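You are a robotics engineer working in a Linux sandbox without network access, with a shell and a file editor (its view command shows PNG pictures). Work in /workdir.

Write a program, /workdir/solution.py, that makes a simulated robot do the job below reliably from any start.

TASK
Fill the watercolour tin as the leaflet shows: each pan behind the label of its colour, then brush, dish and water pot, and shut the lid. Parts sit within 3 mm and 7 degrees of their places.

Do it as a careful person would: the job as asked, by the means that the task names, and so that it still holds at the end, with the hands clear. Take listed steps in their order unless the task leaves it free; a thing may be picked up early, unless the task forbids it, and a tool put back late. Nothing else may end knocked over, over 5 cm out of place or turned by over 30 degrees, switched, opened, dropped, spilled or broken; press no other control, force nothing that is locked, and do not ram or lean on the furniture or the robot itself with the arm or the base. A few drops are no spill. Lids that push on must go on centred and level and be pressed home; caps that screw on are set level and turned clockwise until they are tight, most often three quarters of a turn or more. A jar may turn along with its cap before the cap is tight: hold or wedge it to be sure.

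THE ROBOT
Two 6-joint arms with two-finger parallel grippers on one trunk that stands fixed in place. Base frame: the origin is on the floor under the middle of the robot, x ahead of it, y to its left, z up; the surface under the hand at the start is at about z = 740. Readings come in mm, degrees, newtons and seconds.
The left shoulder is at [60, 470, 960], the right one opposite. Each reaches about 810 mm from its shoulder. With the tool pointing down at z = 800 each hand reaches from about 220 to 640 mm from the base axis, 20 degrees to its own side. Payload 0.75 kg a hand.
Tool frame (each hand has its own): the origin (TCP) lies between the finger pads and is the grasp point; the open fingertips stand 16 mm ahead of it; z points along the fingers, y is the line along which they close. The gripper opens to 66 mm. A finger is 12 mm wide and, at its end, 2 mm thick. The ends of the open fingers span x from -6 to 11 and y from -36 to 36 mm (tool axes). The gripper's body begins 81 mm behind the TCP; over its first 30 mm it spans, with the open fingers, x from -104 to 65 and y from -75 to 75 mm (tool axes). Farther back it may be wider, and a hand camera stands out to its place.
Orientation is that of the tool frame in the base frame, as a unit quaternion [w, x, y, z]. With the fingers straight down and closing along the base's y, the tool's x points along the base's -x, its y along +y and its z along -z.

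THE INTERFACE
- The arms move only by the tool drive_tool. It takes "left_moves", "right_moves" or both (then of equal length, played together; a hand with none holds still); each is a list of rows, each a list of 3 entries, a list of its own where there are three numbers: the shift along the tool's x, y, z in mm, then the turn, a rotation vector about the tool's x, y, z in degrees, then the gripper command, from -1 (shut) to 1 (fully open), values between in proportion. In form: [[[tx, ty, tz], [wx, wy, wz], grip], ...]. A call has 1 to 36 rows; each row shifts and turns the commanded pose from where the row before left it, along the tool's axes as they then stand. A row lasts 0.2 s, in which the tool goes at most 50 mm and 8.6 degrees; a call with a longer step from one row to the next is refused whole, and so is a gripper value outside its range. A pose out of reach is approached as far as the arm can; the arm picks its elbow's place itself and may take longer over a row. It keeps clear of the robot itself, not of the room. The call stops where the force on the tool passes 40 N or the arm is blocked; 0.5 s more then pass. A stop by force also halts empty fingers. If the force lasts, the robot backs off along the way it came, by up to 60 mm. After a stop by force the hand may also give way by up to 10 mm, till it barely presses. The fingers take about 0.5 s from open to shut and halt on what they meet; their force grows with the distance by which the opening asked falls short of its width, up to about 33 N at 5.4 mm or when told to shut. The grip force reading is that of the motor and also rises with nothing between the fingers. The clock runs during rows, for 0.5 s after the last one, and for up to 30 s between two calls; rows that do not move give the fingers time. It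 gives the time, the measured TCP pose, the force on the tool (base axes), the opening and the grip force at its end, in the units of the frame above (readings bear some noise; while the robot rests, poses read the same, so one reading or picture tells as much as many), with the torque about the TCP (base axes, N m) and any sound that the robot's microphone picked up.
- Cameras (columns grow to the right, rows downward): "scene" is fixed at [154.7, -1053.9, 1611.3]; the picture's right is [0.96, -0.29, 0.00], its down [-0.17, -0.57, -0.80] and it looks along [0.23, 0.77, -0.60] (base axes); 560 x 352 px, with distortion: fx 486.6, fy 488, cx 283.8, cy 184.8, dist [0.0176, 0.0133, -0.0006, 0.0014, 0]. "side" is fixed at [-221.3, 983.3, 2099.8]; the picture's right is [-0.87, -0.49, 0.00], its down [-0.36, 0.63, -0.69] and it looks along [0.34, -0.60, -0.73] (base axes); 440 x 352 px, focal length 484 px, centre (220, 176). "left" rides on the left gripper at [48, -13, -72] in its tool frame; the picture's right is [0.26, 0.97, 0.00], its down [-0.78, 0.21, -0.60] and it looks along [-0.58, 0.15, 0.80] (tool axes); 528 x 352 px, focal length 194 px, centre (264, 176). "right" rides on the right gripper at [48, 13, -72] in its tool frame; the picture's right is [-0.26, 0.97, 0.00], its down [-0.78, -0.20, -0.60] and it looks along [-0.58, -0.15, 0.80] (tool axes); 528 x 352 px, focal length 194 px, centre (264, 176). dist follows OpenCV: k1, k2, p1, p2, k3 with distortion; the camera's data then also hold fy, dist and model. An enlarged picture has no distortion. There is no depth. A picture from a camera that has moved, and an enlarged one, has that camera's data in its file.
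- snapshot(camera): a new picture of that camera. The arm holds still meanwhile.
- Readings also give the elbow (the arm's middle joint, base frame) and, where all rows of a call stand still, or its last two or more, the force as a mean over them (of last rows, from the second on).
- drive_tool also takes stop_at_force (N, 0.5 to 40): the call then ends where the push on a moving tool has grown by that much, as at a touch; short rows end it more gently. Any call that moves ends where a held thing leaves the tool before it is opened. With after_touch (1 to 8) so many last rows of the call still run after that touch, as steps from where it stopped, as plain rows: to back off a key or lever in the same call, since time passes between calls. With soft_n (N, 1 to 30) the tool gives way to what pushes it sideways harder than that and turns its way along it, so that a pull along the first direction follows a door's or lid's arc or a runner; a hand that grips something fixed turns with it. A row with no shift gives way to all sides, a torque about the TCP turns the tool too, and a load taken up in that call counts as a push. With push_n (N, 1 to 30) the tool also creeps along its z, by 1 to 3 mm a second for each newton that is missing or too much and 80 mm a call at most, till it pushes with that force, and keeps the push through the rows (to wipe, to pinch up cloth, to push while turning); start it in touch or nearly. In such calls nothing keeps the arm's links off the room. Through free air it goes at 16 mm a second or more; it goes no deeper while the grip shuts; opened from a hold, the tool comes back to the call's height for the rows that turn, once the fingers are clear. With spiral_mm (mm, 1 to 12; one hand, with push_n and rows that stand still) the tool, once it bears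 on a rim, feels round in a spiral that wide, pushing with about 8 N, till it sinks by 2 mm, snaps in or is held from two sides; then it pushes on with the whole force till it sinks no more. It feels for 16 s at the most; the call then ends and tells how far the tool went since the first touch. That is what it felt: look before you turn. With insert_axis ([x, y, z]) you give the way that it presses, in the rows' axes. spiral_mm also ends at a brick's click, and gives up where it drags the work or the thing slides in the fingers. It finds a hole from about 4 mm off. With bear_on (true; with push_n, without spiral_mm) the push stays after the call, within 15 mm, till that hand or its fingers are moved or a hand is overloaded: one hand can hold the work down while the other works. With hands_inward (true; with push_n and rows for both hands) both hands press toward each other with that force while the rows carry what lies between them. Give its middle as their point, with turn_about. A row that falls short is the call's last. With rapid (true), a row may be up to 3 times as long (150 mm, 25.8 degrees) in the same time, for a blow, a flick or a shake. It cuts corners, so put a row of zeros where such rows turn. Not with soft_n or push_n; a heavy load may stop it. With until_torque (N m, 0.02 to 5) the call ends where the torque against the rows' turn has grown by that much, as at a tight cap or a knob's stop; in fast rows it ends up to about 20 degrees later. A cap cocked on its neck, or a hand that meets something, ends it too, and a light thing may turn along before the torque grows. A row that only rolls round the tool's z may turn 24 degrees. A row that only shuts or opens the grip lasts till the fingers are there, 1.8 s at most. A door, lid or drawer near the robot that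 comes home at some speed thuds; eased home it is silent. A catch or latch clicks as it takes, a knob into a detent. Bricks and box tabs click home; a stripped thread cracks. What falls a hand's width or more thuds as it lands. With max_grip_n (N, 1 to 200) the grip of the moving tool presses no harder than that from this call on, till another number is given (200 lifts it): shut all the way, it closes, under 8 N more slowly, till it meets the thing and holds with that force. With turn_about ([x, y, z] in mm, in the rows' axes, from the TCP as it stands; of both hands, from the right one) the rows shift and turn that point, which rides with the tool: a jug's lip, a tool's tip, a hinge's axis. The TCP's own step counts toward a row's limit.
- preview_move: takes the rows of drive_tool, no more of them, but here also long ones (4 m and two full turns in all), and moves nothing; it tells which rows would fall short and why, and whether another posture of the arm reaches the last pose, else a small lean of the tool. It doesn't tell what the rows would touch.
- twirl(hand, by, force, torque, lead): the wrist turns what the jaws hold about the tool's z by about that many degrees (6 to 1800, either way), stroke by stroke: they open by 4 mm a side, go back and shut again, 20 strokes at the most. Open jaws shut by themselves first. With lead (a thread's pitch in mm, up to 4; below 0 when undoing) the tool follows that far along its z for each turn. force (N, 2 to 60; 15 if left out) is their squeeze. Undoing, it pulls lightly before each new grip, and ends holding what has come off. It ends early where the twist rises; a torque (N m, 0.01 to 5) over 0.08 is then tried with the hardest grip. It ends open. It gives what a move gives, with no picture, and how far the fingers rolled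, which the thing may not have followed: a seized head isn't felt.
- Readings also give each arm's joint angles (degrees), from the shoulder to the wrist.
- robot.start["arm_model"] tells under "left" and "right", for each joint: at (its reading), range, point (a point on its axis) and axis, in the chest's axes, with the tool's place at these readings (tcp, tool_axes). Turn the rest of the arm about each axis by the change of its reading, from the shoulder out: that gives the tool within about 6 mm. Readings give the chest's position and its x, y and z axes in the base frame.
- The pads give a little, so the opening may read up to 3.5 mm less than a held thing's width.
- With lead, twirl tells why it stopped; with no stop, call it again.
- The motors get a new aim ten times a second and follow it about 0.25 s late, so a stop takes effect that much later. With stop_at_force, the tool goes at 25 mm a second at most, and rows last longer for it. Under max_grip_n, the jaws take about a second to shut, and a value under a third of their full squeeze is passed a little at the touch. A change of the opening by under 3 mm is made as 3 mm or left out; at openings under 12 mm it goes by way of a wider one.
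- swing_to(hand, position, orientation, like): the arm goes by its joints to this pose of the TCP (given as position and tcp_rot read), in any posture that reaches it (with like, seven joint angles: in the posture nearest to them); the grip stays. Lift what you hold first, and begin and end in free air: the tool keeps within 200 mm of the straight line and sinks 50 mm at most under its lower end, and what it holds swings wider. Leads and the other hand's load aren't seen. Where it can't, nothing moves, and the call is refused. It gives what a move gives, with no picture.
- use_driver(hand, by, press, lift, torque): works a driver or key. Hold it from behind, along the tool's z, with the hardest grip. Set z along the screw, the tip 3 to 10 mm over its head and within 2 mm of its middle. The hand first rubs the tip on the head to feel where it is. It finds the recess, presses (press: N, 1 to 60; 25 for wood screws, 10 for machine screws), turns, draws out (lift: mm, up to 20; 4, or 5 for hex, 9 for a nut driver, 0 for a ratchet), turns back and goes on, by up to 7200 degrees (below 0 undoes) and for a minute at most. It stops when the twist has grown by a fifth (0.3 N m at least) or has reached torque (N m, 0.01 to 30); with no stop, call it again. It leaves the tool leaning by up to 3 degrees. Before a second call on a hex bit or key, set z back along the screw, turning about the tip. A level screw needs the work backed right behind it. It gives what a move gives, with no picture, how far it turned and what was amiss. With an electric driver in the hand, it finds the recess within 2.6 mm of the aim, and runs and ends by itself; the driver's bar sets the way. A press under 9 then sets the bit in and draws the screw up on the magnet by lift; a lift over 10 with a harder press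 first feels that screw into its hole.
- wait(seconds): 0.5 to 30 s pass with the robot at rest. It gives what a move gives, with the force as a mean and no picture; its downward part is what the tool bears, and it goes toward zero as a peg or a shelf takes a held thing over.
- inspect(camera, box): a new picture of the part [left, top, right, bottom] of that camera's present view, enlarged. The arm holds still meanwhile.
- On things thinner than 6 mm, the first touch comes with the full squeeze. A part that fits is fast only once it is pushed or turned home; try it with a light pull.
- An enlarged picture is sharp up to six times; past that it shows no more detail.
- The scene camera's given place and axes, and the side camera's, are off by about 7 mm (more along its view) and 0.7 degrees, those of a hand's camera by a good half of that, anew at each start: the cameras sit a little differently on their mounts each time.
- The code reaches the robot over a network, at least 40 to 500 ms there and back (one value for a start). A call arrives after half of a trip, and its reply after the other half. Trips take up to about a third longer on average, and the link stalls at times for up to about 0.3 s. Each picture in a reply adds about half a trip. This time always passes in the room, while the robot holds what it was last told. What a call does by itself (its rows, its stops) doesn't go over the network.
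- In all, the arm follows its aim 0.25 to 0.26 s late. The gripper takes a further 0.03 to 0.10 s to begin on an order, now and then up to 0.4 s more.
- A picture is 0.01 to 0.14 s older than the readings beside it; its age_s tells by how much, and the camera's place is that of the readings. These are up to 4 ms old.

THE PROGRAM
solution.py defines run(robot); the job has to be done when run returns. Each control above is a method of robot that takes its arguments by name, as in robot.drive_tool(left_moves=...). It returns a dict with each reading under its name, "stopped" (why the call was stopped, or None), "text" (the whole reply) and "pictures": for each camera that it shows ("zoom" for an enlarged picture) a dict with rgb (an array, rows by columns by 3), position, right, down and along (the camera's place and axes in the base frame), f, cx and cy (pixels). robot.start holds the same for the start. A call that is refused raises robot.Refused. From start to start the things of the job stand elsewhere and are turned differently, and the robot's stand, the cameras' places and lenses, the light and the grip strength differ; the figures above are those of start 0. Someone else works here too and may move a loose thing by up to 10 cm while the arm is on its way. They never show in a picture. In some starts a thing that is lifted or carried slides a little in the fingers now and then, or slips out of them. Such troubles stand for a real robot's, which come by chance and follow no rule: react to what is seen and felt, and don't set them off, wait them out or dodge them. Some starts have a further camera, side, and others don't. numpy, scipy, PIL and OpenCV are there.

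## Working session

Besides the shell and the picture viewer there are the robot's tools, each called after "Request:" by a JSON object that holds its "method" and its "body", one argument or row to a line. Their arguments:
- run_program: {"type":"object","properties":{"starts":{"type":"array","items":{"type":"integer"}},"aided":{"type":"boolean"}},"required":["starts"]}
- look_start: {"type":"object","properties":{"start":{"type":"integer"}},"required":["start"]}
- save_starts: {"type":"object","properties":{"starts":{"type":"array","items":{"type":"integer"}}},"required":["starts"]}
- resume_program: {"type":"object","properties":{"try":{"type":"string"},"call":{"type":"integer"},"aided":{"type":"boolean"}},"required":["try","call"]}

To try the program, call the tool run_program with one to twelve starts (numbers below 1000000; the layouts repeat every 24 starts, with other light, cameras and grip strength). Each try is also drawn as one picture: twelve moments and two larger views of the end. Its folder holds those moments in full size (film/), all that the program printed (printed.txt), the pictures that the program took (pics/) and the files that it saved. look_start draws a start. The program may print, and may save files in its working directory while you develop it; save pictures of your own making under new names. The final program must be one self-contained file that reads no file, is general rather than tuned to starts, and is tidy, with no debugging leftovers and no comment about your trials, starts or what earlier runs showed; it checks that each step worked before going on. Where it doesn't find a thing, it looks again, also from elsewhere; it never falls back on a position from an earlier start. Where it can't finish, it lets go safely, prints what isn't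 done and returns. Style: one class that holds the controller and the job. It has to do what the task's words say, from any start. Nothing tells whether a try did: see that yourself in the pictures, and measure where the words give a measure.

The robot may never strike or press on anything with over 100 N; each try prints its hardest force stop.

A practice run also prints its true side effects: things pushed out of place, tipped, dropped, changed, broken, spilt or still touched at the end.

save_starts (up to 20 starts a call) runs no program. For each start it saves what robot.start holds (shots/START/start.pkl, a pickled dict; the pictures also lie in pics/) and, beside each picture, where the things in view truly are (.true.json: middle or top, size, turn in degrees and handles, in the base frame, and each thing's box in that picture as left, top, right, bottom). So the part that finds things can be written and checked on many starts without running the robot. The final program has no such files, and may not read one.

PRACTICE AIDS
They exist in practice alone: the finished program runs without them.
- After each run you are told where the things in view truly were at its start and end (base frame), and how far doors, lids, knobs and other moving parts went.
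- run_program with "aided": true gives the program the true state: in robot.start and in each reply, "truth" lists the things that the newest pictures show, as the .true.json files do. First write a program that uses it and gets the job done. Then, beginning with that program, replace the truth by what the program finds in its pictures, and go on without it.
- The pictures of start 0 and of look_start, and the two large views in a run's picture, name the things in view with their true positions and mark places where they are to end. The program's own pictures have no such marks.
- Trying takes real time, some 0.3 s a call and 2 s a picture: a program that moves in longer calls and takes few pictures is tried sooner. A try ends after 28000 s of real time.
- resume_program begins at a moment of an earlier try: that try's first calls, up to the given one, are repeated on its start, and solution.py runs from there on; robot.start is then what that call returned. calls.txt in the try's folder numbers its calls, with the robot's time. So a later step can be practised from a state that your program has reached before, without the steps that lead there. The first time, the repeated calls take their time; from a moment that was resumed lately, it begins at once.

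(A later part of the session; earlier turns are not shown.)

Request:
{"method": "run_program", "body": {
  "starts": [168,169,170,171,173,174,175,177,178,179],
  "aided": true
}}

```text
start 168: the program ran to its end; ended at 280 s after 149 calls; force stops 0; side effects: none; picture: runs/051_start168/film.png
truly, at the start (base frame, mm): watercolour tin middle [475.0, 2.0, 747.0], turned -72.0 degrees; teal refill pan middle [318.0, 314.0, 756.0], turned -94.0 degrees; red refill pan middle [312.0, 230.0, 756.0], turned -94.0 degrees; white refill pan middle [380.0, 310.0, 756.0], turned -94.0 degrees; yellow refill pan middle [374.0, 226.0, 756.0], turned -94.0 degrees; brown refill pan middle [441.0, 306.0, 756.0], turned -94.0 degrees; pink refill pan middle [436.0, 222.0, 756.0], turned -94.0 degrees; blue refill pan middle [521.0, 307.0, 756.0], turned -160.0 degrees; orange refill pan middle [498.0, 218.0, 756.0], turned -94.0 degrees; green refill pan middle [334.0, -222.0, 756.0], turned -96.0 degrees; purple refill pan middle [320.0, -294.0, 756.0], turned -7.0 degrees; travel brush middle [515.0, -279.0, 760.0], turned -5.0 degrees; small blue dish middle [421.0, -232.0, 756.0], turned -96.0 degrees; little water pot middle [413.0, -299.0, 758.0], turned 73.0 degrees; pan board middle [408.0, 266.0, 744.0], turned -94.0 degrees; brush board middle [422.0, -274.0, 749.0], turned -96.0 degrees
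truly, at the end (base frame, mm): watercolour tin middle [476.0, 2.0, 747.0], turned -72.0 degrees; teal refill pan middle [318.0, 314.0, 756.0], turned -94.0 degrees; red refill pan middle [312.0, 230.0, 756.0], turned -94.0 degrees; white refill pan middle [506.0, -95.0, 751.0], turned -72.0 degrees; yellow refill pan middle [374.0, 226.0, 756.0], turned -94.0 degrees; brown refill pan middle [490.0, -46.0, 751.0], turned -72.0 degrees; pink refill pan middle [436.0, 222.0, 756.0], turned -94.0 degrees; blue refill pan middle [521.0, 307.0, 756.0], turned -160.0 degrees; orange refill pan middle [498.0, 218.0, 756.0], turned -94.0 degrees; green refill pan middle [334.0, -222.0, 756.0], turned -96.0 degrees; purple refill pan middle [320.0, -294.0, 756.0], turned -7.0 degrees; travel brush middle [515.0, -279.0, 760.0], turned -5.0 degrees; small blue dish middle [421.0, -232.0, 756.0], turned -96.0 degrees; little water pot middle [413.0, -299.0, 758.0], turned 73.0 degrees; watercolour tin lid middle [614.0, 47.0, 802.0], turned to 135.0 degrees (shut 0.0, open 135.0); brush board middle [422.0, -274.0, 749.0], turned -96.0 degrees
truly, parts that move: watercolour tin lid turns from 0 (shut) to 135 (open) degrees: 135 at the start, 135 to 135 on the way, 135 at the end
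white: it is not properly in the fingers
RESULT True 3 TRUE [506.0, -95.0, 751.0] tilt 0 off [-0.3  0.4] dyaw 0.0 tin [476.0, 2.0] -72.0
real 219s cpu 41s

start 169: the program ran to its end; ended at 334 s after 174 calls; force stops 0; side effects: none; picture: runs/051_start169/film.png
truly, at the start (base frame, mm): watercolour tin middle [413.0, -17.0, 747.0], turned -86.0 degrees; teal refill pan middle [290.0, 318.0, 756.0], turned -88.0 degrees; red refill pan middle [282.0, 216.0, 756.0], turned -62.0 degrees; white refill pan middle [352.0, 320.0, 756.0], turned -88.0 degrees; yellow refill pan middle [355.0, 236.0, 756.0], turned -88.0 degrees; brown refill pan middle [414.0, 322.0, 756.0], turned -88.0 degrees; pink refill pan middle [417.0, 238.0, 756.0], turned -88.0 degrees; blue refill pan middle [476.0, 324.0, 756.0], turned -88.0 degrees; orange refill pan middle [479.0, 240.0, 756.0], turned -88.0 degrees; green refill pan middle [305.0, -217.0, 756.0], turned -92.0 degrees; purple refill pan middle [304.0, -314.0, 756.0], turned 69.0 degrees; travel brush middle [490.0, -260.0, 760.0], turned -1.0 degrees; small blue dish middle [393.0, -220.0, 756.0], turned -92.0 degrees; little water pot middle [397.0, -318.0, 758.0], turned 117.0 degrees; brush board middle [397.0, -262.0, 749.0], turned -92.0 degrees; pan board middle [385.0, 279.0, 744.0], turned -88.0 degrees
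truly, at the end (base frame, mm): watercolour tin middle [414.0, -16.0, 747.0], turned -86.0 degrees; teal refill pan middle [290.0, 318.0, 756.0], turned -88.0 degrees; red refill pan middle [282.0, 216.0, 756.0], turned -62.0 degrees; white refill pan middle [420.0, -118.0, 751.0], turned -86.0 degrees; yellow refill pan middle [355.0, 236.0, 756.0], turned -88.0 degrees; brown refill pan middle [416.0, -66.0, 751.0], turned -86.0 degrees; pink refill pan middle [417.0, 238.0, 756.0], turned -88.0 degrees; blue refill pan middle [476.0, 324.0, 756.0], turned -88.0 degrees; orange refill pan middle [479.0, 240.0, 756.0], turned -88.0 degrees; green refill pan middle [305.0, -217.0, 756.0], turned -92.0 degrees; purple refill pan middle [304.0, -314.0, 756.0], turned 69.0 degrees; travel brush middle [490.0, -260.0, 760.0], turned -1.0 degrees; small blue dish middle [393.0, -220.0, 756.0], turned -92.0 degrees; little water pot middle [397.0, -318.0, 758.0], turned 117.0 degrees; brush board middle [397.0, -262.0, 749.0], turned -92.0 degrees; watercolour tin lid middle [559.0, -6.0, 802.0], turned to 135.0 degrees (shut 0.0, open 135.0)
truly, parts that move: watercolour tin lid turns from 0 (shut) to 135 (open) degrees: 135 at the start, 135 to 135 on the way, 135 at the end
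white: it is not properly in the fingers
white: it is not where it was
white: it is not properly in the fingers
RESULT True 4 TRUE [420.0, -118.0, 751.0] tilt 0 off [0.4 0.7] dyaw 0.0 tin [414.0, -16.0] -86.0
real 257s cpu 57s

start 170: the program ran to its end; ended at 222 s after 128 calls; force stops 0; side effects: none; picture: runs/051_start170/film.png
truly, at the start (base frame, mm): watercolour tin middle [435.0, 37.0, 747.0], turned -86.0 degrees; teal refill pan middle [351.0, 364.0, 756.0], turned -89.0 degrees; red refill pan middle [352.0, 280.0, 756.0], turned -89.0 degrees; white refill pan middle [413.0, 365.0, 756.0], turned -89.0 degrees; yellow refill pan middle [414.0, 281.0, 756.0], turned -89.0 degrees; brown refill pan middle [475.0, 366.0, 756.0], turned -89.0 degrees; pink refill pan middle [476.0, 282.0, 756.0], turned -89.0 degrees; blue refill pan middle [537.0, 367.0, 756.0], turned -89.0 degrees; orange refill pan middle [538.0, 283.0, 756.0], turned -89.0 degrees; green refill pan middle [308.0, -180.0, 756.0], turned 43.0 degrees; purple refill pan middle [328.0, -274.0, 756.0], turned -70.0 degrees; travel brush middle [497.0, -202.0, 760.0], turned 11.0 degrees; small blue dish middle [409.0, -167.0, 756.0], turned -86.0 degrees; little water pot middle [409.0, -265.0, 758.0], turned -80.0 degrees; brush board middle [407.0, -223.0, 749.0], turned -80.0 degrees; watercolour tin lid middle [580.0, 46.0, 802.0], turned to 135.0 degrees (shut 0.0, open 135.0)
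truly, at the end (base frame, mm): watercolour tin middle [435.0, 36.0, 747.0], turned -86.0 degrees; teal refill pan middle [351.0, 364.0, 756.0], turned -89.0 degrees; red refill pan middle [352.0, 280.0, 756.0], turned -89.0 degrees; white refill pan middle [441.0, -65.0, 751.0], turned -86.0 degrees; yellow refill pan middle [414.0, 281.0, 756.0], turned -89.0 degrees; brown refill pan middle [438.0, -15.0, 751.0], turned -86.0 degrees; pink refill pan middle [476.0, 282.0, 756.0], turned -89.0 degrees; blue refill pan middle [537.0, 367.0, 756.0], turned -89.0 degrees; orange refill pan middle [538.0, 283.0, 756.0], turned -89.0 degrees; green refill pan middle [308.0, -180.0, 756.0], turned 43.0 degrees; purple refill pan middle [328.0, -274.0, 756.0], turned -70.0 degrees; travel brush middle [497.0, -202.0, 760.0], turned 11.0 degrees; small blue dish middle [409.0, -167.0, 756.0], turned -86.0 degrees; little water pot middle [409.0, -265.0, 758.0], turned -80.0 degrees; brush board middle [407.0, -223.0, 749.0], turned -80.0 degrees; watercolour tin lid middle [581.0, 45.0, 802.0], turned to 135.0 degrees (shut 0.0, open 135.0)
truly, parts that move: watercolour tin lid turns from 0 (shut) to 135 (open) degrees: 135 at the start, 135 to 135 on the way, 135 at the end
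white: it is not properly in the fingers
RESULT True 3 TRUE [441.0, -65.0, 751.0] tilt 0 off [-0.6  0.7] dyaw 0.0 tin [435.0, 36.0] -86.0
real 191s cpu 38s

start 171: the program ran to its end; ended at 257 s after 138 calls; force stops 0; side effects: none; picture: runs/051_start171/film.png
truly, at the start (base frame, mm): watercolour tin middle [425.0, -3.0, 747.0], turned -100.0 degrees; teal refill pan middle [393.0, 298.0, 756.0], turned -87.0 degrees; red refill pan middle [398.0, 214.0, 756.0], turned -87.0 degrees; white refill pan middle [446.0, 299.0, 756.0], turned 98.0 degrees; yellow refill pan middle [460.0, 218.0, 756.0], turned -87.0 degrees; brown refill pan middle [517.0, 305.0, 756.0], turned -87.0 degrees; pink refill pan middle [522.0, 221.0, 756.0], turned -87.0 degrees; blue refill pan middle [579.0, 309.0, 756.0], turned -87.0 degrees; orange refill pan middle [580.0, 242.0, 756.0], turned 10.0 degrees; green refill pan middle [373.0, -216.0, 756.0], turned -93.0 degrees; purple refill pan middle [369.0, -300.0, 756.0], turned -93.0 degrees; travel brush middle [557.0, -262.0, 760.0], turned -2.0 degrees; small blue dish middle [471.0, -208.0, 756.0], turned 155.0 degrees; little water pot middle [457.0, -304.0, 758.0], turned -93.0 degrees; pan board middle [488.0, 261.0, 744.0], turned -87.0 degrees; watercolour tin lid middle [569.0, -30.0, 802.0], turned to 135.0 degrees (shut 0.0, open 135.0)
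truly, at the end (base frame, mm): watercolour tin middle [425.0, -3.0, 747.0], turned -100.0 degrees; teal refill pan middle [393.0, 298.0, 756.0], turned -87.0 degrees; red refill pan middle [398.0, 214.0, 756.0], turned -87.0 degrees; white refill pan middle [406.0, -102.0, 751.0], turned 80.0 degrees; yellow refill pan middle [460.0, 218.0, 756.0], turned -87.0 degrees; brown refill pan middle [415.0, -52.0, 751.0], turned -100.0 degrees; pink refill pan middle [522.0, 221.0, 756.0], turned -87.0 degrees; blue refill pan middle [579.0, 309.0, 756.0], turned -87.0 degrees; orange refill pan middle [580.0, 242.0, 756.0], turned 10.0 degrees; green refill pan middle [373.0, -216.0, 756.0], turned -93.0 degrees; purple refill pan middle [369.0, -300.0, 756.0], turned -93.0 degrees; travel brush middle [557.0, -262.0, 760.0], turned -2.0 degrees; small blue dish middle [471.0, -208.0, 756.0], turned 155.0 degrees; little water pot middle [457.0, -304.0, 758.0], turned -93.0 degrees; watercolour tin lid middle [569.0, -30.0, 802.0], turned to 135.0 degrees (shut 0.0, open 135.0); brush board middle [464.0, -263.0, 749.0], turned -93.0 degrees
truly, parts that move: watercolour tin lid turns from 0 (shut) to 135 (open) degrees: 135 at the start, 135 to 135 on the way, 135 at the end
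RESULT True 2 TRUE [406.0, -102.0, 751.0] tilt 0 off [-1.   0.3] dyaw 0.0 tin [425.0, -3.0] -100.0
real 204s cpu 35s

start 173: the program ran to its end; ended at 833 s after 360 calls; force stops 0; side effects: none; picture: runs/051_start173/film.png
truly, at the start (base frame, mm): watercolour tin middle [496.0, -10.0, 747.0], turned -85.0 degrees; teal refill pan middle [314.0, 281.0, 756.0], turned -77.0 degrees; red refill pan middle [334.0, 199.0, 756.0], turned -77.0 degrees; white refill pan middle [365.0, 312.0, 756.0], turned 3.0 degrees; yellow refill pan middle [394.0, 214.0, 756.0], turned -77.0 degrees; brown refill pan middle [435.0, 310.0, 756.0], turned -77.0 degrees; pink refill pan middle [454.0, 228.0, 756.0], turned -77.0 degrees; blue refill pan middle [495.0, 324.0, 756.0], turned -77.0 degrees; orange refill pan middle [515.0, 243.0, 756.0], turned -77.0 degrees; green refill pan middle [354.0, -222.0, 756.0], turned -176.0 degrees; purple refill pan middle [371.0, -321.0, 756.0], turned -90.0 degrees; travel brush middle [557.0, -273.0, 760.0], turned 1.0 degrees; small blue dish middle [458.0, -237.0, 756.0], turned -90.0 degrees; little water pot middle [459.0, -321.0, 758.0], turned -90.0 degrees; pan board middle [415.0, 262.0, 744.0], turned -77.0 degrees; brush board middle [464.0, -279.0, 749.0], turned -90.0 degrees
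truly, at the end (base frame, mm): watercolour tin middle [495.0, -11.0, 747.0], turned -85.0 degrees; teal refill pan middle [314.0, 281.0, 756.0], turned -77.0 degrees; red refill pan middle [334.0, 199.0, 756.0], turned -77.0 degrees; white refill pan middle [383.0, 221.0, 770.0], turned -15.0 degrees; yellow refill pan middle [394.0, 214.0, 756.0], turned -76.0 degrees; brown refill pan middle [498.0, -61.0, 751.0], turned -85.0 degrees; pink refill pan middle [454.0, 228.0, 756.0], turned -77.0 degrees; blue refill pan middle [495.0, 324.0, 756.0], turned -77.0 degrees; orange refill pan middle [515.0, 243.0, 756.0], turned -77.0 degrees; green refill pan middle [354.0, -222.0, 756.0], turned -176.0 degrees; purple refill pan middle [371.0, -321.0, 756.0], turned -90.0 degrees; travel brush middle [557.0, -273.0, 760.0], turned 1.0 degrees; small blue dish middle [458.0, -237.0, 756.0], turned -90.0 degrees; little water pot middle [459.0, -321.0, 758.0], turned -90.0 degrees; brush board middle [464.0, -279.0, 749.0], turned -90.0 degrees; watercolour tin lid middle [640.0, 2.0, 802.0], turned to 135.0 degrees (shut 0.0, open 135.0)
truly, parts that move: watercolour tin lid turns from 0 (shut) to 135 (open) degrees: 135 at the start, 135 to 135 on the way, 135 at the end
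white: it is not properly in the fingers
white: it is not where it was
white: it is not where it was
RESULT False 14 TRUE [383.0, 221.0, 770.0] tilt 0 off [-342.7  -89.6] dyaw -20.0 tin [495.0, -11.0] -85.0
real 671s cpu 290s

start 174: the program ran to its end; ended at 253 s after 140 calls; force stops 0; side effects: none; picture: runs/051_start174/film.png
truly, at the start (base frame, mm): watercolour tin middle [485.0, 0.0, 747.0], turned -105.0 degrees; teal refill pan middle [318.0, 314.0, 756.0], turned -90.0 degrees; red refill pan middle [318.0, 230.0, 756.0], turned -90.0 degrees; white refill pan middle [380.0, 314.0, 756.0], turned -90.0 degrees; yellow refill pan middle [380.0, 230.0, 756.0], turned -90.0 degrees; brown refill pan middle [442.0, 314.0, 756.0], turned -90.0 degrees; pink refill pan middle [442.0, 230.0, 756.0], turned -90.0 degrees; blue refill pan middle [504.0, 314.0, 756.0], turned -90.0 degrees; orange refill pan middle [500.0, 214.0, 756.0], turned 132.0 degrees; green refill pan middle [351.0, -229.0, 756.0], turned -87.0 degrees; purple refill pan middle [356.0, -312.0, 756.0], turned -87.0 degrees; travel brush middle [538.0, -254.0, 760.0], turned 5.0 degrees; small blue dish middle [456.0, -240.0, 756.0], turned 157.0 degrees; little water pot middle [444.0, -307.0, 758.0], turned -87.0 degrees; pan board middle [411.0, 272.0, 744.0], turned -90.0 degrees; brush board middle [446.0, -265.0, 749.0], turned -87.0 degrees
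truly, at the end (base frame, mm): watercolour tin middle [486.0, 0.0, 747.0], turned -105.0 degrees; teal refill pan middle [318.0, 314.0, 756.0], turned -90.0 degrees; red refill pan middle [318.0, 230.0, 756.0], turned -90.0 degrees; white refill pan middle [458.0, -97.0, 751.0], turned -106.0 degrees; yellow refill pan middle [380.0, 230.0, 756.0], turned -90.0 degrees; brown refill pan middle [471.0, -48.0, 751.0], turned -105.0 degrees; pink refill pan middle [442.0, 230.0, 756.0], turned -90.0 degrees; blue refill pan middle [504.0, 314.0, 756.0], turned -90.0 degrees; orange refill pan middle [500.0, 214.0, 756.0], turned 132.0 degrees; green refill pan middle [351.0, -229.0, 756.0], turned -87.0 degrees; purple refill pan middle [356.0, -312.0, 756.0], turned -87.0 degrees; travel brush middle [538.0, -254.0, 760.0], turned 5.0 degrees; small blue dish middle [456.0, -240.0, 756.0], turned 157.0 degrees; little water pot middle [444.0, -307.0, 758.0], turned -87.0 degrees; watercolour tin lid middle [626.0, -38.0, 802.0], turned to 135.0 degrees (shut 0.0, open 135.0); brush board middle [446.0, -265.0, 749.0], turned -87.0 degrees
truly, parts that move: watercolour tin lid turns from 0 (shut) to 135 (open) degrees: 135 at the start, 135 to 135 on the way, 135 at the end
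RESULT True 2 TRUE [458.0, -97.0, 751.0] tilt 0 off [-0.9 -0.1] dyaw -1.0 tin [486.0, 0.0] -105.0
real 194s cpu 34s

start 175: the program ran to its end; ended at 344 s after 177 calls; force stops 0; side effects: none; picture: runs/051_start175/film.png
truly, at the start (base frame, mm): watercolour tin middle [480.0, -5.0, 747.0], turned -95.0 degrees; teal refill pan middle [432.0, 316.0, 756.0], turned -97.0 degrees; red refill pan middle [422.0, 233.0, 756.0], turned -97.0 degrees; white refill pan middle [493.0, 309.0, 756.0], turned -97.0 degrees; yellow refill pan middle [484.0, 226.0, 756.0], turned -97.0 degrees; brown refill pan middle [555.0, 302.0, 756.0], turned -97.0 degrees; pink refill pan middle [545.0, 218.0, 756.0], turned -97.0 degrees; blue refill pan middle [621.0, 277.0, 756.0], turned -59.0 degrees; orange refill pan middle [607.0, 211.0, 756.0], turned -97.0 degrees; green refill pan middle [457.0, -209.0, 756.0], turned 41.0 degrees; purple refill pan middle [451.0, -322.0, 756.0], turned 175.0 degrees; travel brush middle [627.0, -272.0, 760.0], turned -3.0 degrees; small blue dish middle [532.0, -228.0, 756.0], turned -94.0 degrees; little water pot middle [526.0, -312.0, 758.0], turned -94.0 degrees; pan board middle [519.0, 264.0, 744.0], turned -97.0 degrees; watercolour tin lid middle [626.0, -17.0, 802.0], turned to 135.0 degrees (shut 0.0, open 135.0)
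truly, at the end (base frame, mm): watercolour tin middle [480.0, -5.0, 747.0], turned -95.0 degrees; teal refill pan middle [432.0, 316.0, 756.0], turned -97.0 degrees; red refill pan middle [422.0, 233.0, 756.0], turned -97.0 degrees; white refill pan middle [472.0, -106.0, 751.0], turned -95.0 degrees; yellow refill pan middle [484.0, 226.0, 756.0], turned -97.0 degrees; brown refill pan middle [476.0, -56.0, 751.0], turned -94.0 degrees; pink refill pan middle [545.0, 218.0, 756.0], turned -97.0 degrees; blue refill pan middle [621.0, 277.0, 756.0], turned -59.0 degrees; orange refill pan middle [607.0, 211.0, 756.0], turned -97.0 degrees; green refill pan middle [457.0, -209.0, 756.0], turned 41.0 degrees; purple refill pan middle [451.0, -322.0, 756.0], turned 175.0 degrees; travel brush middle [627.0, -272.0, 760.0], turned -3.0 degrees; small blue dish middle [532.0, -228.0, 756.0], turned -94.0 degrees; little water pot middle [526.0, -312.0, 758.0], turned -94.0 degrees; watercolour tin lid middle [626.0, -17.0, 802.0], turned to 135.0 degrees (shut 0.0, open 135.0); brush board middle [534.0, -271.0, 749.0], turned -94.0 degrees
truly, parts that move: watercolour tin lid turns from 0 (shut) to 135 (open) degrees: 135 at the start, 135 to 135 on the way, 135 at the end
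white: it is not properly in the fingers
white: it is not where it was
RESULT True 4 TRUE [472.0, -106.0, 751.0] tilt 0 off [-0.5  2.6] dyaw 0.0 tin [480.0, -5.0] -95.0
real 261s cpu 48s

start 177: the program ran to its end; ended at 878 s after 379 calls; force stops 0; side effects: none; picture: runs/051_start177/film.png
truly, at the start (base frame, mm): watercolour tin middle [416.0, -57.0, 747.0], turned -94.0 degrees; teal refill pan middle [371.0, 243.0, 756.0], turned -80.0 degrees; red refill pan middle [387.0, 160.0, 756.0], turned -80.0 degrees; white refill pan middle [432.0, 254.0, 756.0], turned -80.0 degrees; yellow refill pan middle [443.0, 187.0, 756.0], turned 122.0 degrees; brown refill pan middle [493.0, 265.0, 756.0], turned -80.0 degrees; pink refill pan middle [509.0, 183.0, 756.0], turned -80.0 degrees; blue refill pan middle [554.0, 276.0, 756.0], turned -80.0 degrees; orange refill pan middle [569.0, 194.0, 756.0], turned -80.0 degrees; green refill pan middle [379.0, -289.0, 756.0], turned -86.0 degrees; purple refill pan middle [385.0, -373.0, 756.0], turned -86.0 degrees; travel brush middle [567.0, -313.0, 760.0], turned 5.0 degrees; small blue dish middle [461.0, -263.0, 756.0], turned -57.0 degrees; little water pot middle [485.0, -367.0, 758.0], turned 144.0 degrees; pan board middle [470.0, 218.0, 744.0], turned -80.0 degrees; watercolour tin lid middle [561.0, -66.0, 802.0], turned to 135.0 degrees (shut 0.0, open 135.0)
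truly, at the end (base frame, mm): watercolour tin middle [488.0, -45.0, 747.0], turned -97.0 degrees; teal refill pan middle [371.0, 243.0, 756.0], turned -80.0 degrees; red refill pan middle [385.0, 160.0, 756.0], turned -77.0 degrees; white refill pan middle [416.0, 169.0, 762.0], turned -69.0 degrees; yellow refill pan middle [443.0, 187.0, 756.0], turned 122.0 degrees; brown refill pan middle [480.0, -95.0, 751.0], turned -97.0 degrees; pink refill pan middle [509.0, 183.0, 756.0], turned -80.0 degrees; blue refill pan middle [554.0, 276.0, 756.0], turned -80.0 degrees; orange refill pan middle [569.0, 194.0, 756.0], turned -80.0 degrees; green refill pan middle [379.0, -289.0, 756.0], turned -86.0 degrees; purple refill pan middle [385.0, -373.0, 756.0], turned -86.0 degrees; travel brush middle [567.0, -313.0, 760.0], turned 5.0 degrees; small blue dish middle [461.0, -263.0, 756.0], turned -57.0 degrees; little water pot middle [485.0, -367.0, 758.0], turned 144.0 degrees; pan board middle [470.0, 218.0, 744.0], turned -80.0 degrees; watercolour tin lid middle [633.0, -63.0, 802.0], turned to 135.0 degrees (shut 0.0, open 135.0)
truly, parts that move: watercolour tin lid turns from 0 (shut) to 135 (open) degrees: 135 at the start, 134.9 to 135 on the way, 135 at the end
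white: it is not properly in the fingers
white: it is not where it was
white: it is not properly in the fingers
white: it is not where it was
RESULT False 14 TRUE [416.0, 169.0, 762.0] tilt 28 off [-305.4  -95.7] dyaw 28.0 tin [488.0, -45.0] -97.0
real 683s cpu 299s

start 178: the program ran to its end; ended at 333 s after 163 calls; force stops 0; side effects: none; picture: runs/051_start178/film.png
truly, at the start (base frame, mm): watercolour tin middle [507.0, -8.0, 747.0], turned -86.0 degrees; teal refill pan middle [383.0, 297.0, 756.0], turned -89.0 degrees; red refill pan middle [384.0, 213.0, 756.0], turned -89.0 degrees; white refill pan middle [445.0, 298.0, 756.0], turned -89.0 degrees; yellow refill pan middle [436.0, 214.0, 756.0], turned -58.0 degrees; brown refill pan middle [507.0, 299.0, 756.0], turned -89.0 degrees; pink refill pan middle [508.0, 215.0, 756.0], turned -89.0 degrees; blue refill pan middle [569.0, 300.0, 756.0], turned -89.0 degrees; orange refill pan middle [570.0, 216.0, 756.0], turned -89.0 degrees; green refill pan middle [375.0, -213.0, 756.0], turned -93.0 degrees; purple refill pan middle [370.0, -297.0, 756.0], turned -93.0 degrees; travel brush middle [559.0, -261.0, 760.0], turned -2.0 degrees; small blue dish middle [456.0, -201.0, 756.0], turned -135.0 degrees; little water pot middle [458.0, -303.0, 758.0], turned -93.0 degrees; brush board middle [466.0, -261.0, 749.0], turned -93.0 degrees; pan board middle [476.0, 257.0, 744.0], turned -89.0 degrees
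truly, at the end (base frame, mm): watercolour tin middle [507.0, -7.0, 747.0], turned -86.0 degrees; teal refill pan middle [383.0, 297.0, 756.0], turned -89.0 degrees; red refill pan middle [384.0, 213.0, 756.0], turned -89.0 degrees; white refill pan middle [513.0, -108.0, 751.0], turned -86.0 degrees; yellow refill pan middle [436.0, 214.0, 756.0], turned -58.0 degrees; brown refill pan middle [509.0, -58.0, 751.0], turned -86.0 degrees; pink refill pan middle [508.0, 215.0, 756.0], turned -89.0 degrees; blue refill pan middle [569.0, 300.0, 756.0], turned -89.0 degrees; orange refill pan middle [570.0, 216.0, 756.0], turned -89.0 degrees; green refill pan middle [375.0, -213.0, 756.0], turned -93.0 degrees; purple refill pan middle [370.0, -297.0, 756.0], turned -93.0 degrees; travel brush middle [559.0, -261.0, 760.0], turned -2.0 degrees; small blue dish middle [456.0, -201.0, 756.0], turned -135.0 degrees; little water pot middle [458.0, -303.0, 758.0], turned -93.0 degrees; brush board middle [466.0, -261.0, 749.0], turned -93.0 degrees; watercolour tin lid middle [652.0, 2.0, 802.0], turned to 135.0 degrees (shut 0.0, open 135.0)
truly, parts that move: watercolour tin lid turns from 0 (shut) to 135 (open) degrees: 135 at the start, 135 to 135 on the way, 135 at the end
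white: it is not properly in the fingers
RESULT True 3 TRUE [513.0, -108.0, 751.0] tilt 0 off [-0.6  0.7] dyaw 0.0 tin [507.0, -7.0] -86.0
real 241s cpu 43s

start 179: the program ran to its end; ended at 913 s after 376 calls; force stops 0; side effects: none; picture: runs/051_start179/film.png
truly, at the start (base frame, mm): watercolour tin middle [412.0, -51.0, 747.0], turned -83.0 degrees; teal refill pan middle [355.0, 267.0, 756.0], turned 52.0 degrees; red refill pan middle [363.0, 198.0, 756.0], turned -95.0 degrees; white refill pan middle [433.0, 276.0, 756.0], turned -95.0 degrees; yellow refill pan middle [425.0, 192.0, 756.0], turned -95.0 degrees; brown refill pan middle [494.0, 270.0, 756.0], turned -95.0 degrees; pink refill pan middle [476.0, 174.0, 756.0], turned 84.0 degrees; blue refill pan middle [556.0, 264.0, 756.0], turned -95.0 degrees; orange refill pan middle [566.0, 168.0, 756.0], turned -63.0 degrees; green refill pan middle [334.0, -280.0, 756.0], turned -85.0 degrees; purple refill pan middle [342.0, -363.0, 756.0], turned -85.0 degrees; travel brush middle [523.0, -299.0, 760.0], turned 6.0 degrees; small blue dish middle [422.0, -272.0, 756.0], turned -85.0 degrees; little water pot middle [442.0, -366.0, 758.0], turned -108.0 degrees; brush board middle [431.0, -313.0, 749.0], turned -85.0 degrees; watercolour tin lid middle [557.0, -33.0, 802.0], turned to 135.0 degrees (shut 0.0, open 135.0)
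truly, at the end (base frame, mm): watercolour tin middle [412.0, -51.0, 747.0], turned -83.0 degrees; teal refill pan middle [355.0, 267.0, 756.0], turned 52.0 degrees; red refill pan middle [363.0, 198.0, 756.0], turned -95.0 degrees; white refill pan middle [423.0, -152.0, 751.0], turned 97.0 degrees; yellow refill pan middle [425.0, 192.0, 756.0], turned -95.0 degrees; brown refill pan middle [416.0, -102.0, 751.0], turned -83.0 degrees; pink refill pan middle [476.0, 174.0, 756.0], turned 84.0 degrees; blue refill pan middle [556.0, 264.0, 756.0], turned -95.0 degrees; orange refill pan middle [566.0, 168.0, 756.0], turned -63.0 degrees; green refill pan middle [334.0, -280.0, 756.0], turned -85.0 degrees; purple refill pan middle [342.0, -363.0, 756.0], turned -85.0 degrees; travel brush middle [523.0, -299.0, 760.0], turned 6.0 degrees; small blue dish middle [422.0, -272.0, 756.0], turned -85.0 degrees; little water pot middle [442.0, -366.0, 758.0], turned -108.0 degrees; brush board middle [431.0, -313.0, 749.0], turned -85.0 degrees; watercolour tin lid middle [556.0, -34.0, 802.0], turned to 135.0 degrees (shut 0.0, open 135.0)
truly, parts that move: watercolour tin lid turns from 0 (shut) to 135 (open) degrees: 135 at the start, 135 to 135 on the way, 135 at the end
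white: it is not properly in the fingers
white: it is not where it was
white: it is not where it was
RESULT True 13 TRUE [423.0, -152.0, 751.0] tilt 0 off [-0.2  0.4] dyaw 0.0 tin [412.0, -51.0] -83.0
real 682s cpu 286s
```

```bash
cd /workdir; for s in 173 177 179; do echo == $s; sed -n '/DROP/,$p' runs/051_start$s/trace.txt | grep -v 'ease\|SURVEY\|tin see' | sed 's/scan .*\(white:[^ ]*\).*/scan \1/; s/scan blue.*/scan -/' | cut -c1-170 | awk '{k=$4 $5; if(k==p && $4=="scan"){n++} else {print}; p=k}' | head -48; done
```

```text
== 173
[101 v34 181s] DROP white 5 16 [-199.  -85.   61.]
[102 v34 186s] TROUBLE it is not properly in the fingers 0.0
[105 v34 189s] INSTALL white
[108 v35 197s]   seat white 79 0.62 margin -0.026 False
[110 v36 200s]   seat white 70 0.55 margin -0.035 False
[112 v37 204s]   seat white 84 0.66 margin -0.056 False
[112 v37 204s]  NOT HOME white False TRUE [383.0, 221.0, 770.0] tilt 0 off [-342.7  -89.6] dyaw -20.0 tin [495.0, -11.0] -85.0
[114 v38 207s] scan white:466,-75,6/9
[114 v38 207s] FOUND white [466. -75. 761.] 6 TRUE [383.0, 221.0, 770.0] tilt 0 off [-342.7  -89.6] dyaw -20.0 tin [495.0, -11.0] -85.0
[114 v38 207s]  plan 0 5.0 ('right', 0, 180) 35.0 0.1s
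[116 v39 215s]   part confirm 51 0.4 0.19 [-4.2  5.1  5.1] [ 0. -0. -1.] z766.1
[116 v39 215s]   part confirm 34 0.27 0.16 [-14.8   3.5  -0.3] [-0.   0.  -0.9] z753.7
[116 v39 215s]   part confirm 57 0.45 0.19 [-2.7  4.4  1.2] [ 0.2 -2.7 -1.2] z762.2
[116 v39 215s] TROUBLE it is not where it was 35.0
[118 v39 218s] INSTALL white
[120 v40 221s]   seat white 77 0.6 margin -0.043 False
[122 v41 224s]   seat white 69 0.54 margin -0.037 False
[124 v42 228s]   seat white 85 0.66 margin -0.061 False
[124 v42 228s]  NOT HOME white False TRUE [383.0, 221.0, 770.0] tilt 0 off [-342.7  -89.6] dyaw -20.0 tin [495.0, -11.0] -85.0
[126 v43 230s] scan white:467,-76,3/8
[128 v44 237s] scan white:487,33,93/1
[128 v44 237s] FOUND white [487.  33. 761.] 93 TRUE [383.0, 221.0, 770.0] tilt 0 off [-342.7  -89.6] dyaw -20.0 tin [495.0, -11.0] -85.0
[128 v44 237s]  plan 0 112.5 ('right', 40, 180) 35.0 0.1s
[128 v44 237s]  plan 51 62.2 ('left', 20, 0) 35.000000000000014 0.2s
[131 v45 249s]   part confirm 64 0.5 0.21 [-25.6  -4.9   4. ] [ 0.  -0.   1.7] z765.0
[131 v45 249s]   part confirm 52 0.41 0.17 [14.2 -2.9  0.3] [-0.   0.   1.7] z754.3
[131 v45 249s]   part confirm 64 0.5 0.21 [17.7 -3.7  2.6] [-0.8 -1.5  2. ] z763.6
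[131 v45 249s] TROUBLE it is not where it was 35.0
[133 v45 252s] INSTALL white
[136 v46 260s]   seat white 80 0.62 margin -0.024 False
[138 v47 263s]   seat white 69 0.54 margin -0.036 False
[140 v48 266s]   seat white 81 0.63 margin -0.058 False
[140 v48 266s]  NOT HOME white False TRUE [383.0, 221.0, 770.0] tilt 0 off [-342.7  -89.6] dyaw -20.0 tin [495.0, -11.0] -85.0
[142 v49 269s] scan white:449,75,96/7
[142 v49 269s] FOUND white [449.  75. 761.] 96 TRUE [383.0, 221.0, 770.0] tilt 0 off [-342.7  -89.6] dyaw -20.0 tin [495.0, -11.0] -85.0
[142 v49 269s]  plan 0 163.7 ('right', 35, 180) 35.0 0.1s
[142 v49 269s]  plan 50 43.6 ('left', 0, 0) 35.00000000000001 0.1s
[145 v50 282s]   part confirm 48 0.38 0.26 [22.   5.4  8.1] [-0.   0.  -1.4] z769.1
[145 v50 282s]   part confirm 60 0.47 0.14 [14.9  2.1 -0.1] [ 0.   0.  -1.3] z753.9
[145 v50 282s]   part confirm 64 0.5 0.27 [20.2  5.6  6. ] [ 0.2  2.5 -1.4] z767.0
[145 v50 282s] TROUBLE it is not where it was 35.0
[147 v50 285s] INSTALL white
[150 v51 292s]   seat white 76 0.59 margin -0.024 False
[152 v52 295s]   seat white 68 0.53 margin -0.038 False
[154 v53 299s]   seat white 81 0.63 margin -0.053 False
[154 v53 299s]  NOT HOME white False TRUE [383.0, 221.0, 770.0] tilt 0 off [-342.7  -89.6] dyaw -20.0 tin [495.0, -11.0] -85.0
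[156 v54 302s] scan white:460,-118,93/3
[156 v54 302s] FOUND white [ 460. -118.  761.] 93 TRUE [383.0, 221.0, 770.0] tilt 0 off [-342.7  -89.6] dyaw -20.0 tin [495.0, -11.0] -85.0
== 177
[103 v37 188s] DROP white 4 12 [-159.  -95.   61.]
[104 v37 193s] TROUBLE it is not properly in the fingers 0.0
[107 v37 197s] INSTALL white
[110 v38 206s]   seat white 81 0.63 margin -0.089 False
[112 v39 209s]   seat white 57 0.45 margin -0.055 False
[114 v40 212s]   seat white 69 0.54 margin -0.069 False
[114 v40 212s]  NOT HOME white False TRUE [416.0, 169.0, 762.0] tilt 28 off [-298.4 -110. ] dyaw 31.0 tin [492.0, -44.0] -100.0
[116 v41 216s] scan white:446,-95,81/3
[116 v41 216s] FOUND white [446. -95. 761.] 81 TRUE [416.0, 169.0, 762.0] tilt 28 off [-298.4 -110. ] dyaw 31.0 tin [492.0, -44.0] -100.0
[116 v41 216s]  plan 0 4.5 ('right', 0, 180) 35.0 0.0s
[118 v42 222s]   part confirm 64 0.5 0.27 [1.2 3.8 5. ] [-0.  -0.  -0.4] z766.0
[118 v42 222s]   part confirm 67 0.52 0.17 [8.  0.5 0.3] [-0.   0.  -0.4] z754.3
[118 v42 222s]   part confirm 64 0.5 0.26 [1.2 3.8 5. ] [-0.3 -0.2 -0.4] z766.0
[118 v42 222s] TROUBLE it is not where it was 34.9
[120 v42 225s] INSTALL white
[122 v43 227s]   seat white 76 0.59 margin -0.073 False
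[124 v44 230s]   seat white 56 0.44 margin -0.056 False
[126 v45 233s]   seat white 71 0.55 margin -0.068 False
[126 v45 233s]  NOT HOME white False TRUE [416.0, 169.0, 762.0] tilt 28 off [-298.4 -110. ] dyaw 31.0 tin [492.0, -44.0] -100.0
[128 v46 236s] scan white:448,-94,81/3
[130 v47 243s] scan white:490,-50,81/4
[130 v47 243s] FOUND white [490. -50. 761.] 81 TRUE [416.0, 169.0, 762.0] tilt 28 off [-298.4 -110. ] dyaw 31.0 tin [492.0, -44.0] -100.0
[130 v47 243s]  plan 0 15.6 ('right', 8, 180) 35.00000000000001 0.0s
[132 v48 250s]   part confirm 74 0.58 0.25 [-0.4 -3.7  4.1] [-0.  -0.  -0.4] z765.1
[132 v48 250s]   part confirm 64 0.5 0.21 [ 2.7 -4.  -0.2] [ 0.  -0.  -0.4] z753.8
[132 v48 250s]   part confirm 64 0.5 0.28 [-1.  -3.7  3.8] [-1.   1.1 -0.5] z764.8
[134 v49 253s]   part confirm 82 0.64 0.24 [-0.7  0.7 -0.2] [ 0.  -0.   0.1] z764.9
[137 v49 259s]   lower 0.8 last 0 (0.3 -0.5 0.3|1)
[138 v49 261s] TROUBLE it is not properly in the fingers 0.0
[141 v49 265s] INSTALL white
[143 v50 267s]   seat white 64 0.5 margin -0.067 False
[145 v51 270s]   seat white 56 0.44 margin -0.061 False
[147 v52 274s]   seat white 59 0.46 margin -0.063 False
[147 v52 274s]  NOT HOME white False TRUE [416.0, 169.0, 762.0] tilt 28 off [-298.4 -110. ] dyaw 31.0 tin [492.0, -44.0] -100.0
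[149 v53 277s] scan white:434,-128,171/20
[149 v53 277s] FOUND white [ 434. -128.  761.] 171 TRUE [416.0, 169.0, 762.0] tilt 28 off [-298.4 -110. ] dyaw 31.0 tin [492.0, -44.0] -100.0
[149 v53 277s]  plan 0 12.3 ('right', 0, 0) 35.00000000000001 0.0s
[151 v54 285s]   part confirm 54 0.43 0.17 [ 4.1 15.7  0.9] [ 0. -0. -0.] z761.9
[151 v54 285s]   part confirm 60 0.47 0.2 [ 3.9 18.5  0.4] [-0.  -0.   0.1] z754.4
[151 v54 285s]   part confirm 52 0.41 0.19 [ 4.7 17.  -2.9] [ 0.8 -4.4 -0.8] z758.1
[151 v54 285s] TROUBLE it is not where it was 34.9
[153 v54 288s] INSTALL white
[155 v55 292s]   seat white 80 0.62 margin -0.082 False
[157 v56 295s]   seat white 57 0.45 margin -0.060 False
[159 v57 299s]   seat white 71 0.55 margin -0.068 False
[159 v57 299s]  NOT HOME white False TRUE [416.0, 169.0, 762.0] tilt 28 off [-298.4 -110. ] dyaw 31.0 tin [492.0, -44.0] -100.0
[161 v58 302s] scan white:433,-148,171/6
[161 v58 302s] FOUND white [ 433. -148.  761.] 171 TRUE [416.0, 169.0, 762.0] tilt 28 off [-298.4 -110. ] dyaw 31.0 tin [492.0, -44.0] -100.0
== 179
[98 v34 194s] DROP white 3 14 [-230.   21.   61.]
[99 v34 199s] TROUBLE it is not properly in the fingers 0.0
[102 v34 202s] INSTALL white
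[105 v35 211s]   seat white 92 0.72 margin -0.099 False
[107 v36 215s]   seat white 81 0.63 margin -0.070 False
[109 v37 219s]   seat white 87 0.68 margin -0.087 False
[109 v37 219s]  NOT HOME white False TRUE [421.0, 241.0, 756.0] tilt 0 off [-390.5   46.3] dyaw -12.0 tin [412.0, -51.0] -83.0
[111 v38 222s] scan white:386,-164,99/3
[111 v38 222s] FOUND white [ 386. -164.  761.] 99 TRUE [421.0, 241.0, 756.0] tilt 0 off [-390.5   46.3] dyaw -12.0 tin [412.0, -51.0] -83.0
[111 v38 222s]  plan 0 5.4 ('right', 0, 180) 35.0 0.1s
[113 v39 229s]   part confirm 42 0.33 0.25 [ 0.5 -1.7  3. ] [-0.  -0.  -1.3] z764.0
[113 v39 229s]   part confirm 64 0.5 0.21 [ 2.1 -0.8  1.2] [-0.  -0.  -1.4] z755.2
[113 v39 229s]   part confirm 61 0.48 0.23 [-0.1 -1.1  6.4] [-1.1  0.2 -1.4] z767.4
[113 v39 229s] TROUBLE it is not where it was 34.8
[115 v39 232s] INSTALL white
[117 v40 234s]   seat white 93 0.73 margin -0.094 [-2.6 -2.   3. ] [-0.2  8.   0.3]
[119 v41 238s]   seat white 81 0.63 margin -0.070 False
[121 v42 242s]   seat white 86 0.67 margin -0.089 False
[121 v42 242s]  NOT HOME white False TRUE [421.0, 241.0, 756.0] tilt 0 off [-390.5   46.3] dyaw -12.0 tin [412.0, -51.0] -83.0
[123 v43 245s] scan white:418,-59,99/3
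[123 v43 245s] FOUND white [418. -59. 761.] 99 TRUE [421.0, 241.0, 756.0] tilt 0 off [-390.5   46.3] dyaw -12.0 tin [412.0, -51.0] -83.0
[123 v43 245s]  plan 0 5.4 ('right', 0, 180) 35.0 0.0s
[125 v44 252s]   part confirm 77 0.6 0.29 [-0.6  0.4  4.2] [-0.  -0.  -1.4] z765.2
[127 v45 255s]   part confirm 65 0.51 0.29 [-0.4  0.6 -0.7] [ 0.  0. -0.] z764.5
[127 v45 255s]   part confirm 65 0.51 0.2 [ 2.5  0.7 -0.2] [ 0. -0. -0.] z753.8
[127 v45 255s]   part confirm 68 0.53 0.29 [-1.2  1.2  0.6] [-1.3  4.4 -0.8] z765.9
[127 v45 255s] TROUBLE it is not where it was 34.8
[129 v45 259s] INSTALL white
[131 v46 261s]   seat white 87 0.68 margin -0.075 False
[133 v47 264s]   seat white 81 0.63 margin -0.074 False
[135 v48 268s]   seat white 87 0.68 margin -0.083 False
[135 v48 268s]  NOT HOME white False TRUE [421.0, 241.0, 756.0] tilt 0 off [-390.5   46.3] dyaw -12.0 tin [412.0, -51.0] -83.0
[137 v49 272s] scan white:384,-113,99/3
[137 v49 272s] FOUND white [ 384. -113.  761.] 99 TRUE [421.0, 241.0, 756.0] tilt 0 off [-390.5   46.3] dyaw -12.0 tin [412.0, -51.0] -83.0
[137 v49 272s]  plan 0 7.5 ('right', 0, 180) 35.0 0.0s
[139 v50 279s]   part confirm 37 0.31 0.28 [1.1 3.4 2.2] [-0.  -0.  -1.4] z763.2
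[139 v50 279s]   part confirm 54 0.42 0.18 [  3.5 -15.5  -0.1] [-0.   0.  -1.4] z753.9
[139 v50 279s]   part confirm 61 0.5 0.26 [-2.7  4.1  6.4] [-0.2 -2.3 -1.3] z767.4
[139 v50 279s] TROUBLE it is not where it was 34.8
[141 v50 282s] INSTALL white
[143 v51 284s]   seat white 89 0.7 margin -0.100 False
[145 v52 288s]   seat white 81 0.63 margin -0.070 False
[147 v53 292s]   seat white 84 0.66 margin -0.088 False
[147 v53 292s]  NOT HOME white False TRUE [421.0, 241.0, 756.0] tilt 0 off [-390.5   46.3] dyaw -12.0 tin [412.0, -51.0] -83.0
[149 v54 295s] scan white:385,-113,96/1
[151 v55 302s] scan white:377,-63,96/6
[151 v55 302s] FOUND white [377. -63. 761.] 96 TRUE [421.0, 241.0, 756.0] tilt 0 off [-390.5   46.3] dyaw -12.0 tin [412.0, -51.0] -83.0
[151 v55 302s]  plan 0 16.5 ('right', 0, 180) 35.0 0.0s
```

```bash
cd /workdir; grep -h -i 'stopped' runs/*/trace.txt | sed 's/^\[[^]]*\]//' | cut -c1-160 | sed 's/[0-9.]\+/N/g' | sort | uniq -c | sort -rn | head; grep -l -i 'left the\|leaves\|slip' runs/*/trace.txt runs/*/calls.txt | head; grep -B14 -A22 -i 'TROUBLE.*\(stopped\|properly\)' runs/046_start144/trace.txt | cut -c1-200 | head -70
```

```text
      3  TROUBLE the right arm was stopped: stopped in row N (right hand): the held thing left the tool; the commanded pose is now the measured one N
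      2  TROUBLE the left arm was stopped: stopped in row N (left hand): the force on the tool passed its limit at N N (the readings are from after the stop); the comm
runs/019_start9/trace.txt
runs/035_start4/trace.txt
runs/046_start144/trace.txt
[455 v153 768s] SURVEY right [471.8  -3.1 750.1] -72.4 lid 135 TRUE [475.0, 2.0, 747.0] -72.0 135.0
[457 v154 773s]   part see_hold 8 0.08 0.06 [-0.  0. -0.] [0. 0. 0.] z804.3
[457 v154 773s]   part see_hold 43 0.45 0.11 [-0.   2.8 -1.6] [-0.1 -0.  -0. ] z802.7
[457 v154 773s]   part see_hold 70 0.73 0.19 [ 0.1 -0.6 -3.8] [-2.5 -0.   0. ] z800.5
[457 v154 773s]   part see_hold 55 0.57 0.18 [ 0.1 -1.3 -3.3] [-6.6 -0.  -0. ] z801.0
[458 v155 773s]   tin see_both OK 211 0.55 0.21 [ 0.9 -1.5 -0.2] [ 0.1 -0.5  0.1] z750.0 tilt0.2
[460 v155 778s]   ease insert z776.5 [ 0.3 -0.2  0. ] [0.8, 1.4, -1.8] 
[461 v156 778s]   part see_hold 44 0.46 0.12 [ 0.  0. -0.] [-0. -0. -0.] z775.9
[461 v156 778s]   part see_hold 43 0.45 0.11 [ 0.   0.1 -0.1] [ 0. -0. -0.] z775.9
[461 v156 778s]   part see_hold 68 0.71 0.12 [-0.   0.3 -0.4] [ 1.8 -0.  -0. ] z775.5
[461 v156 778s]   part see_hold 68 0.71 0.16 [-0.   0.3 -0.4] [ 1.8 -0.  -0. ] z775.5
[462 v157 778s]   tin see_both FAIL 119 0.78 0.22  z749.9 tilt0.3
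[464 v158 783s]   tin survey_tin OK 208 0.63 0.14 [-0.8  1.8 -0.6] [-0.3  0.2 -0. ] z749.4 tilt0.4
[464 v158 783s] SURVEY right [472.1  -3.1 749.3] -72.3 lid 135 TRUE [475.0, 2.0, 747.0] -72.0 135.0
[467 v158 793s] TROUBLE the right arm was stopped: stopped in row 1 (right hand): the held thing left the tool; the commanded pose is now the measured one 0.0
[470 v158 797s] INSTALL dish
[472 v159 801s]   tin verify OK 188 0.86 0.27 [ 0.1 -1.9  0.7] [0.2 0.  0. ] z750.0 tilt0.2
[472 v159 801s]   part verify 28 0.29 0.06 [-0.3  1.9  2. ] [ 1.5 -0.4  0.2] z758.7
[474 v160 804s]   tin verify OK 141 0.78 0.26 [ 0.1  0.1 -0.2] [ 0.  -0.2  0. ] z749.9 tilt0.2
[474 v160 804s]   part verify 26 0.27 0.06 [-0.4  1.5  1.8] [ 1.6 -0.4  0.2] z758.4
[476 v161 808s]   tin verify OK 238 0.78 0.25 [-0.3 -0.1  0.3] [-0.   0.2  0.1] z750.0 tilt0.2
[476 v161 808s]   part verify 34 0.35 0.06 [-0.   3.   2.3] [ 1.7 -0.4  0.1] z759.1
[476 v161 808s] INSTALL pot
[476 v161 808s]  plan 0 26.5 ('right', 20, 180) 44 0.4s
[478 v162 814s]   part confirm 94 0.98 0.4 [ 0.5 -1.2  0.1] [-0. -0. -0.] z766.1
[480 v163 817s]   part confirm 96 1.0 0.4 [0.  0.4 0.2] [-0. -0. -0.] z766.3
[482 v163 821s]   lower -0.5 last 0 
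[485 v164 824s]   part see_hold 23 0.24 0.31 [ 0. -0.  0.] [ 0.  0. -0.] z798.1
[485 v164 824s]   part see_hold 59 0.61 0.32 [ 0.7 -0.   0.3] [ 0. -0. -0.] z798.3
[485 v164 824s]   part see_hold 86 0.9 0.32 [-0.4 -0.2  1.4] [ 0.  -0.1 -0. ] z799.4
[485 v164 824s]   part see_hold 86 0.9 0.31 [-0.4 -0.2  1.4] [ 0.  -0.1 -0. ] z799.4
[487 v165 827s]   part see_hold 80 0.83 0.32 [-0. -0. -0.] [ 0. -0. -0.] z808.5
[488 v166 827s]   tin see_both OK 235 0.72 0.28 [ 0.2 -0.9 -0.3] [ 0.1 -0.3 -0.2] z750.0 tilt0.2
[490 v166 833s]   ease insert z771.8 [-2.  -0.  -3.7] [1.0, 1.1, -1.5] 
[491 v167 833s]   part see_hold 87 0.91 0.32 [-0. -0. -0.] [ 0.  0. -0.] z776.2
[492 v168 833s]   tin see_both FAIL 35 0.51 0.16  z750.2 tilt0.1
[494 v169 837s]   tin survey_tin OK 252 0.61 0.14 [-0.7  0.2  0.7] [0.6 0.3 0.2] z750.2 tilt0.4
```

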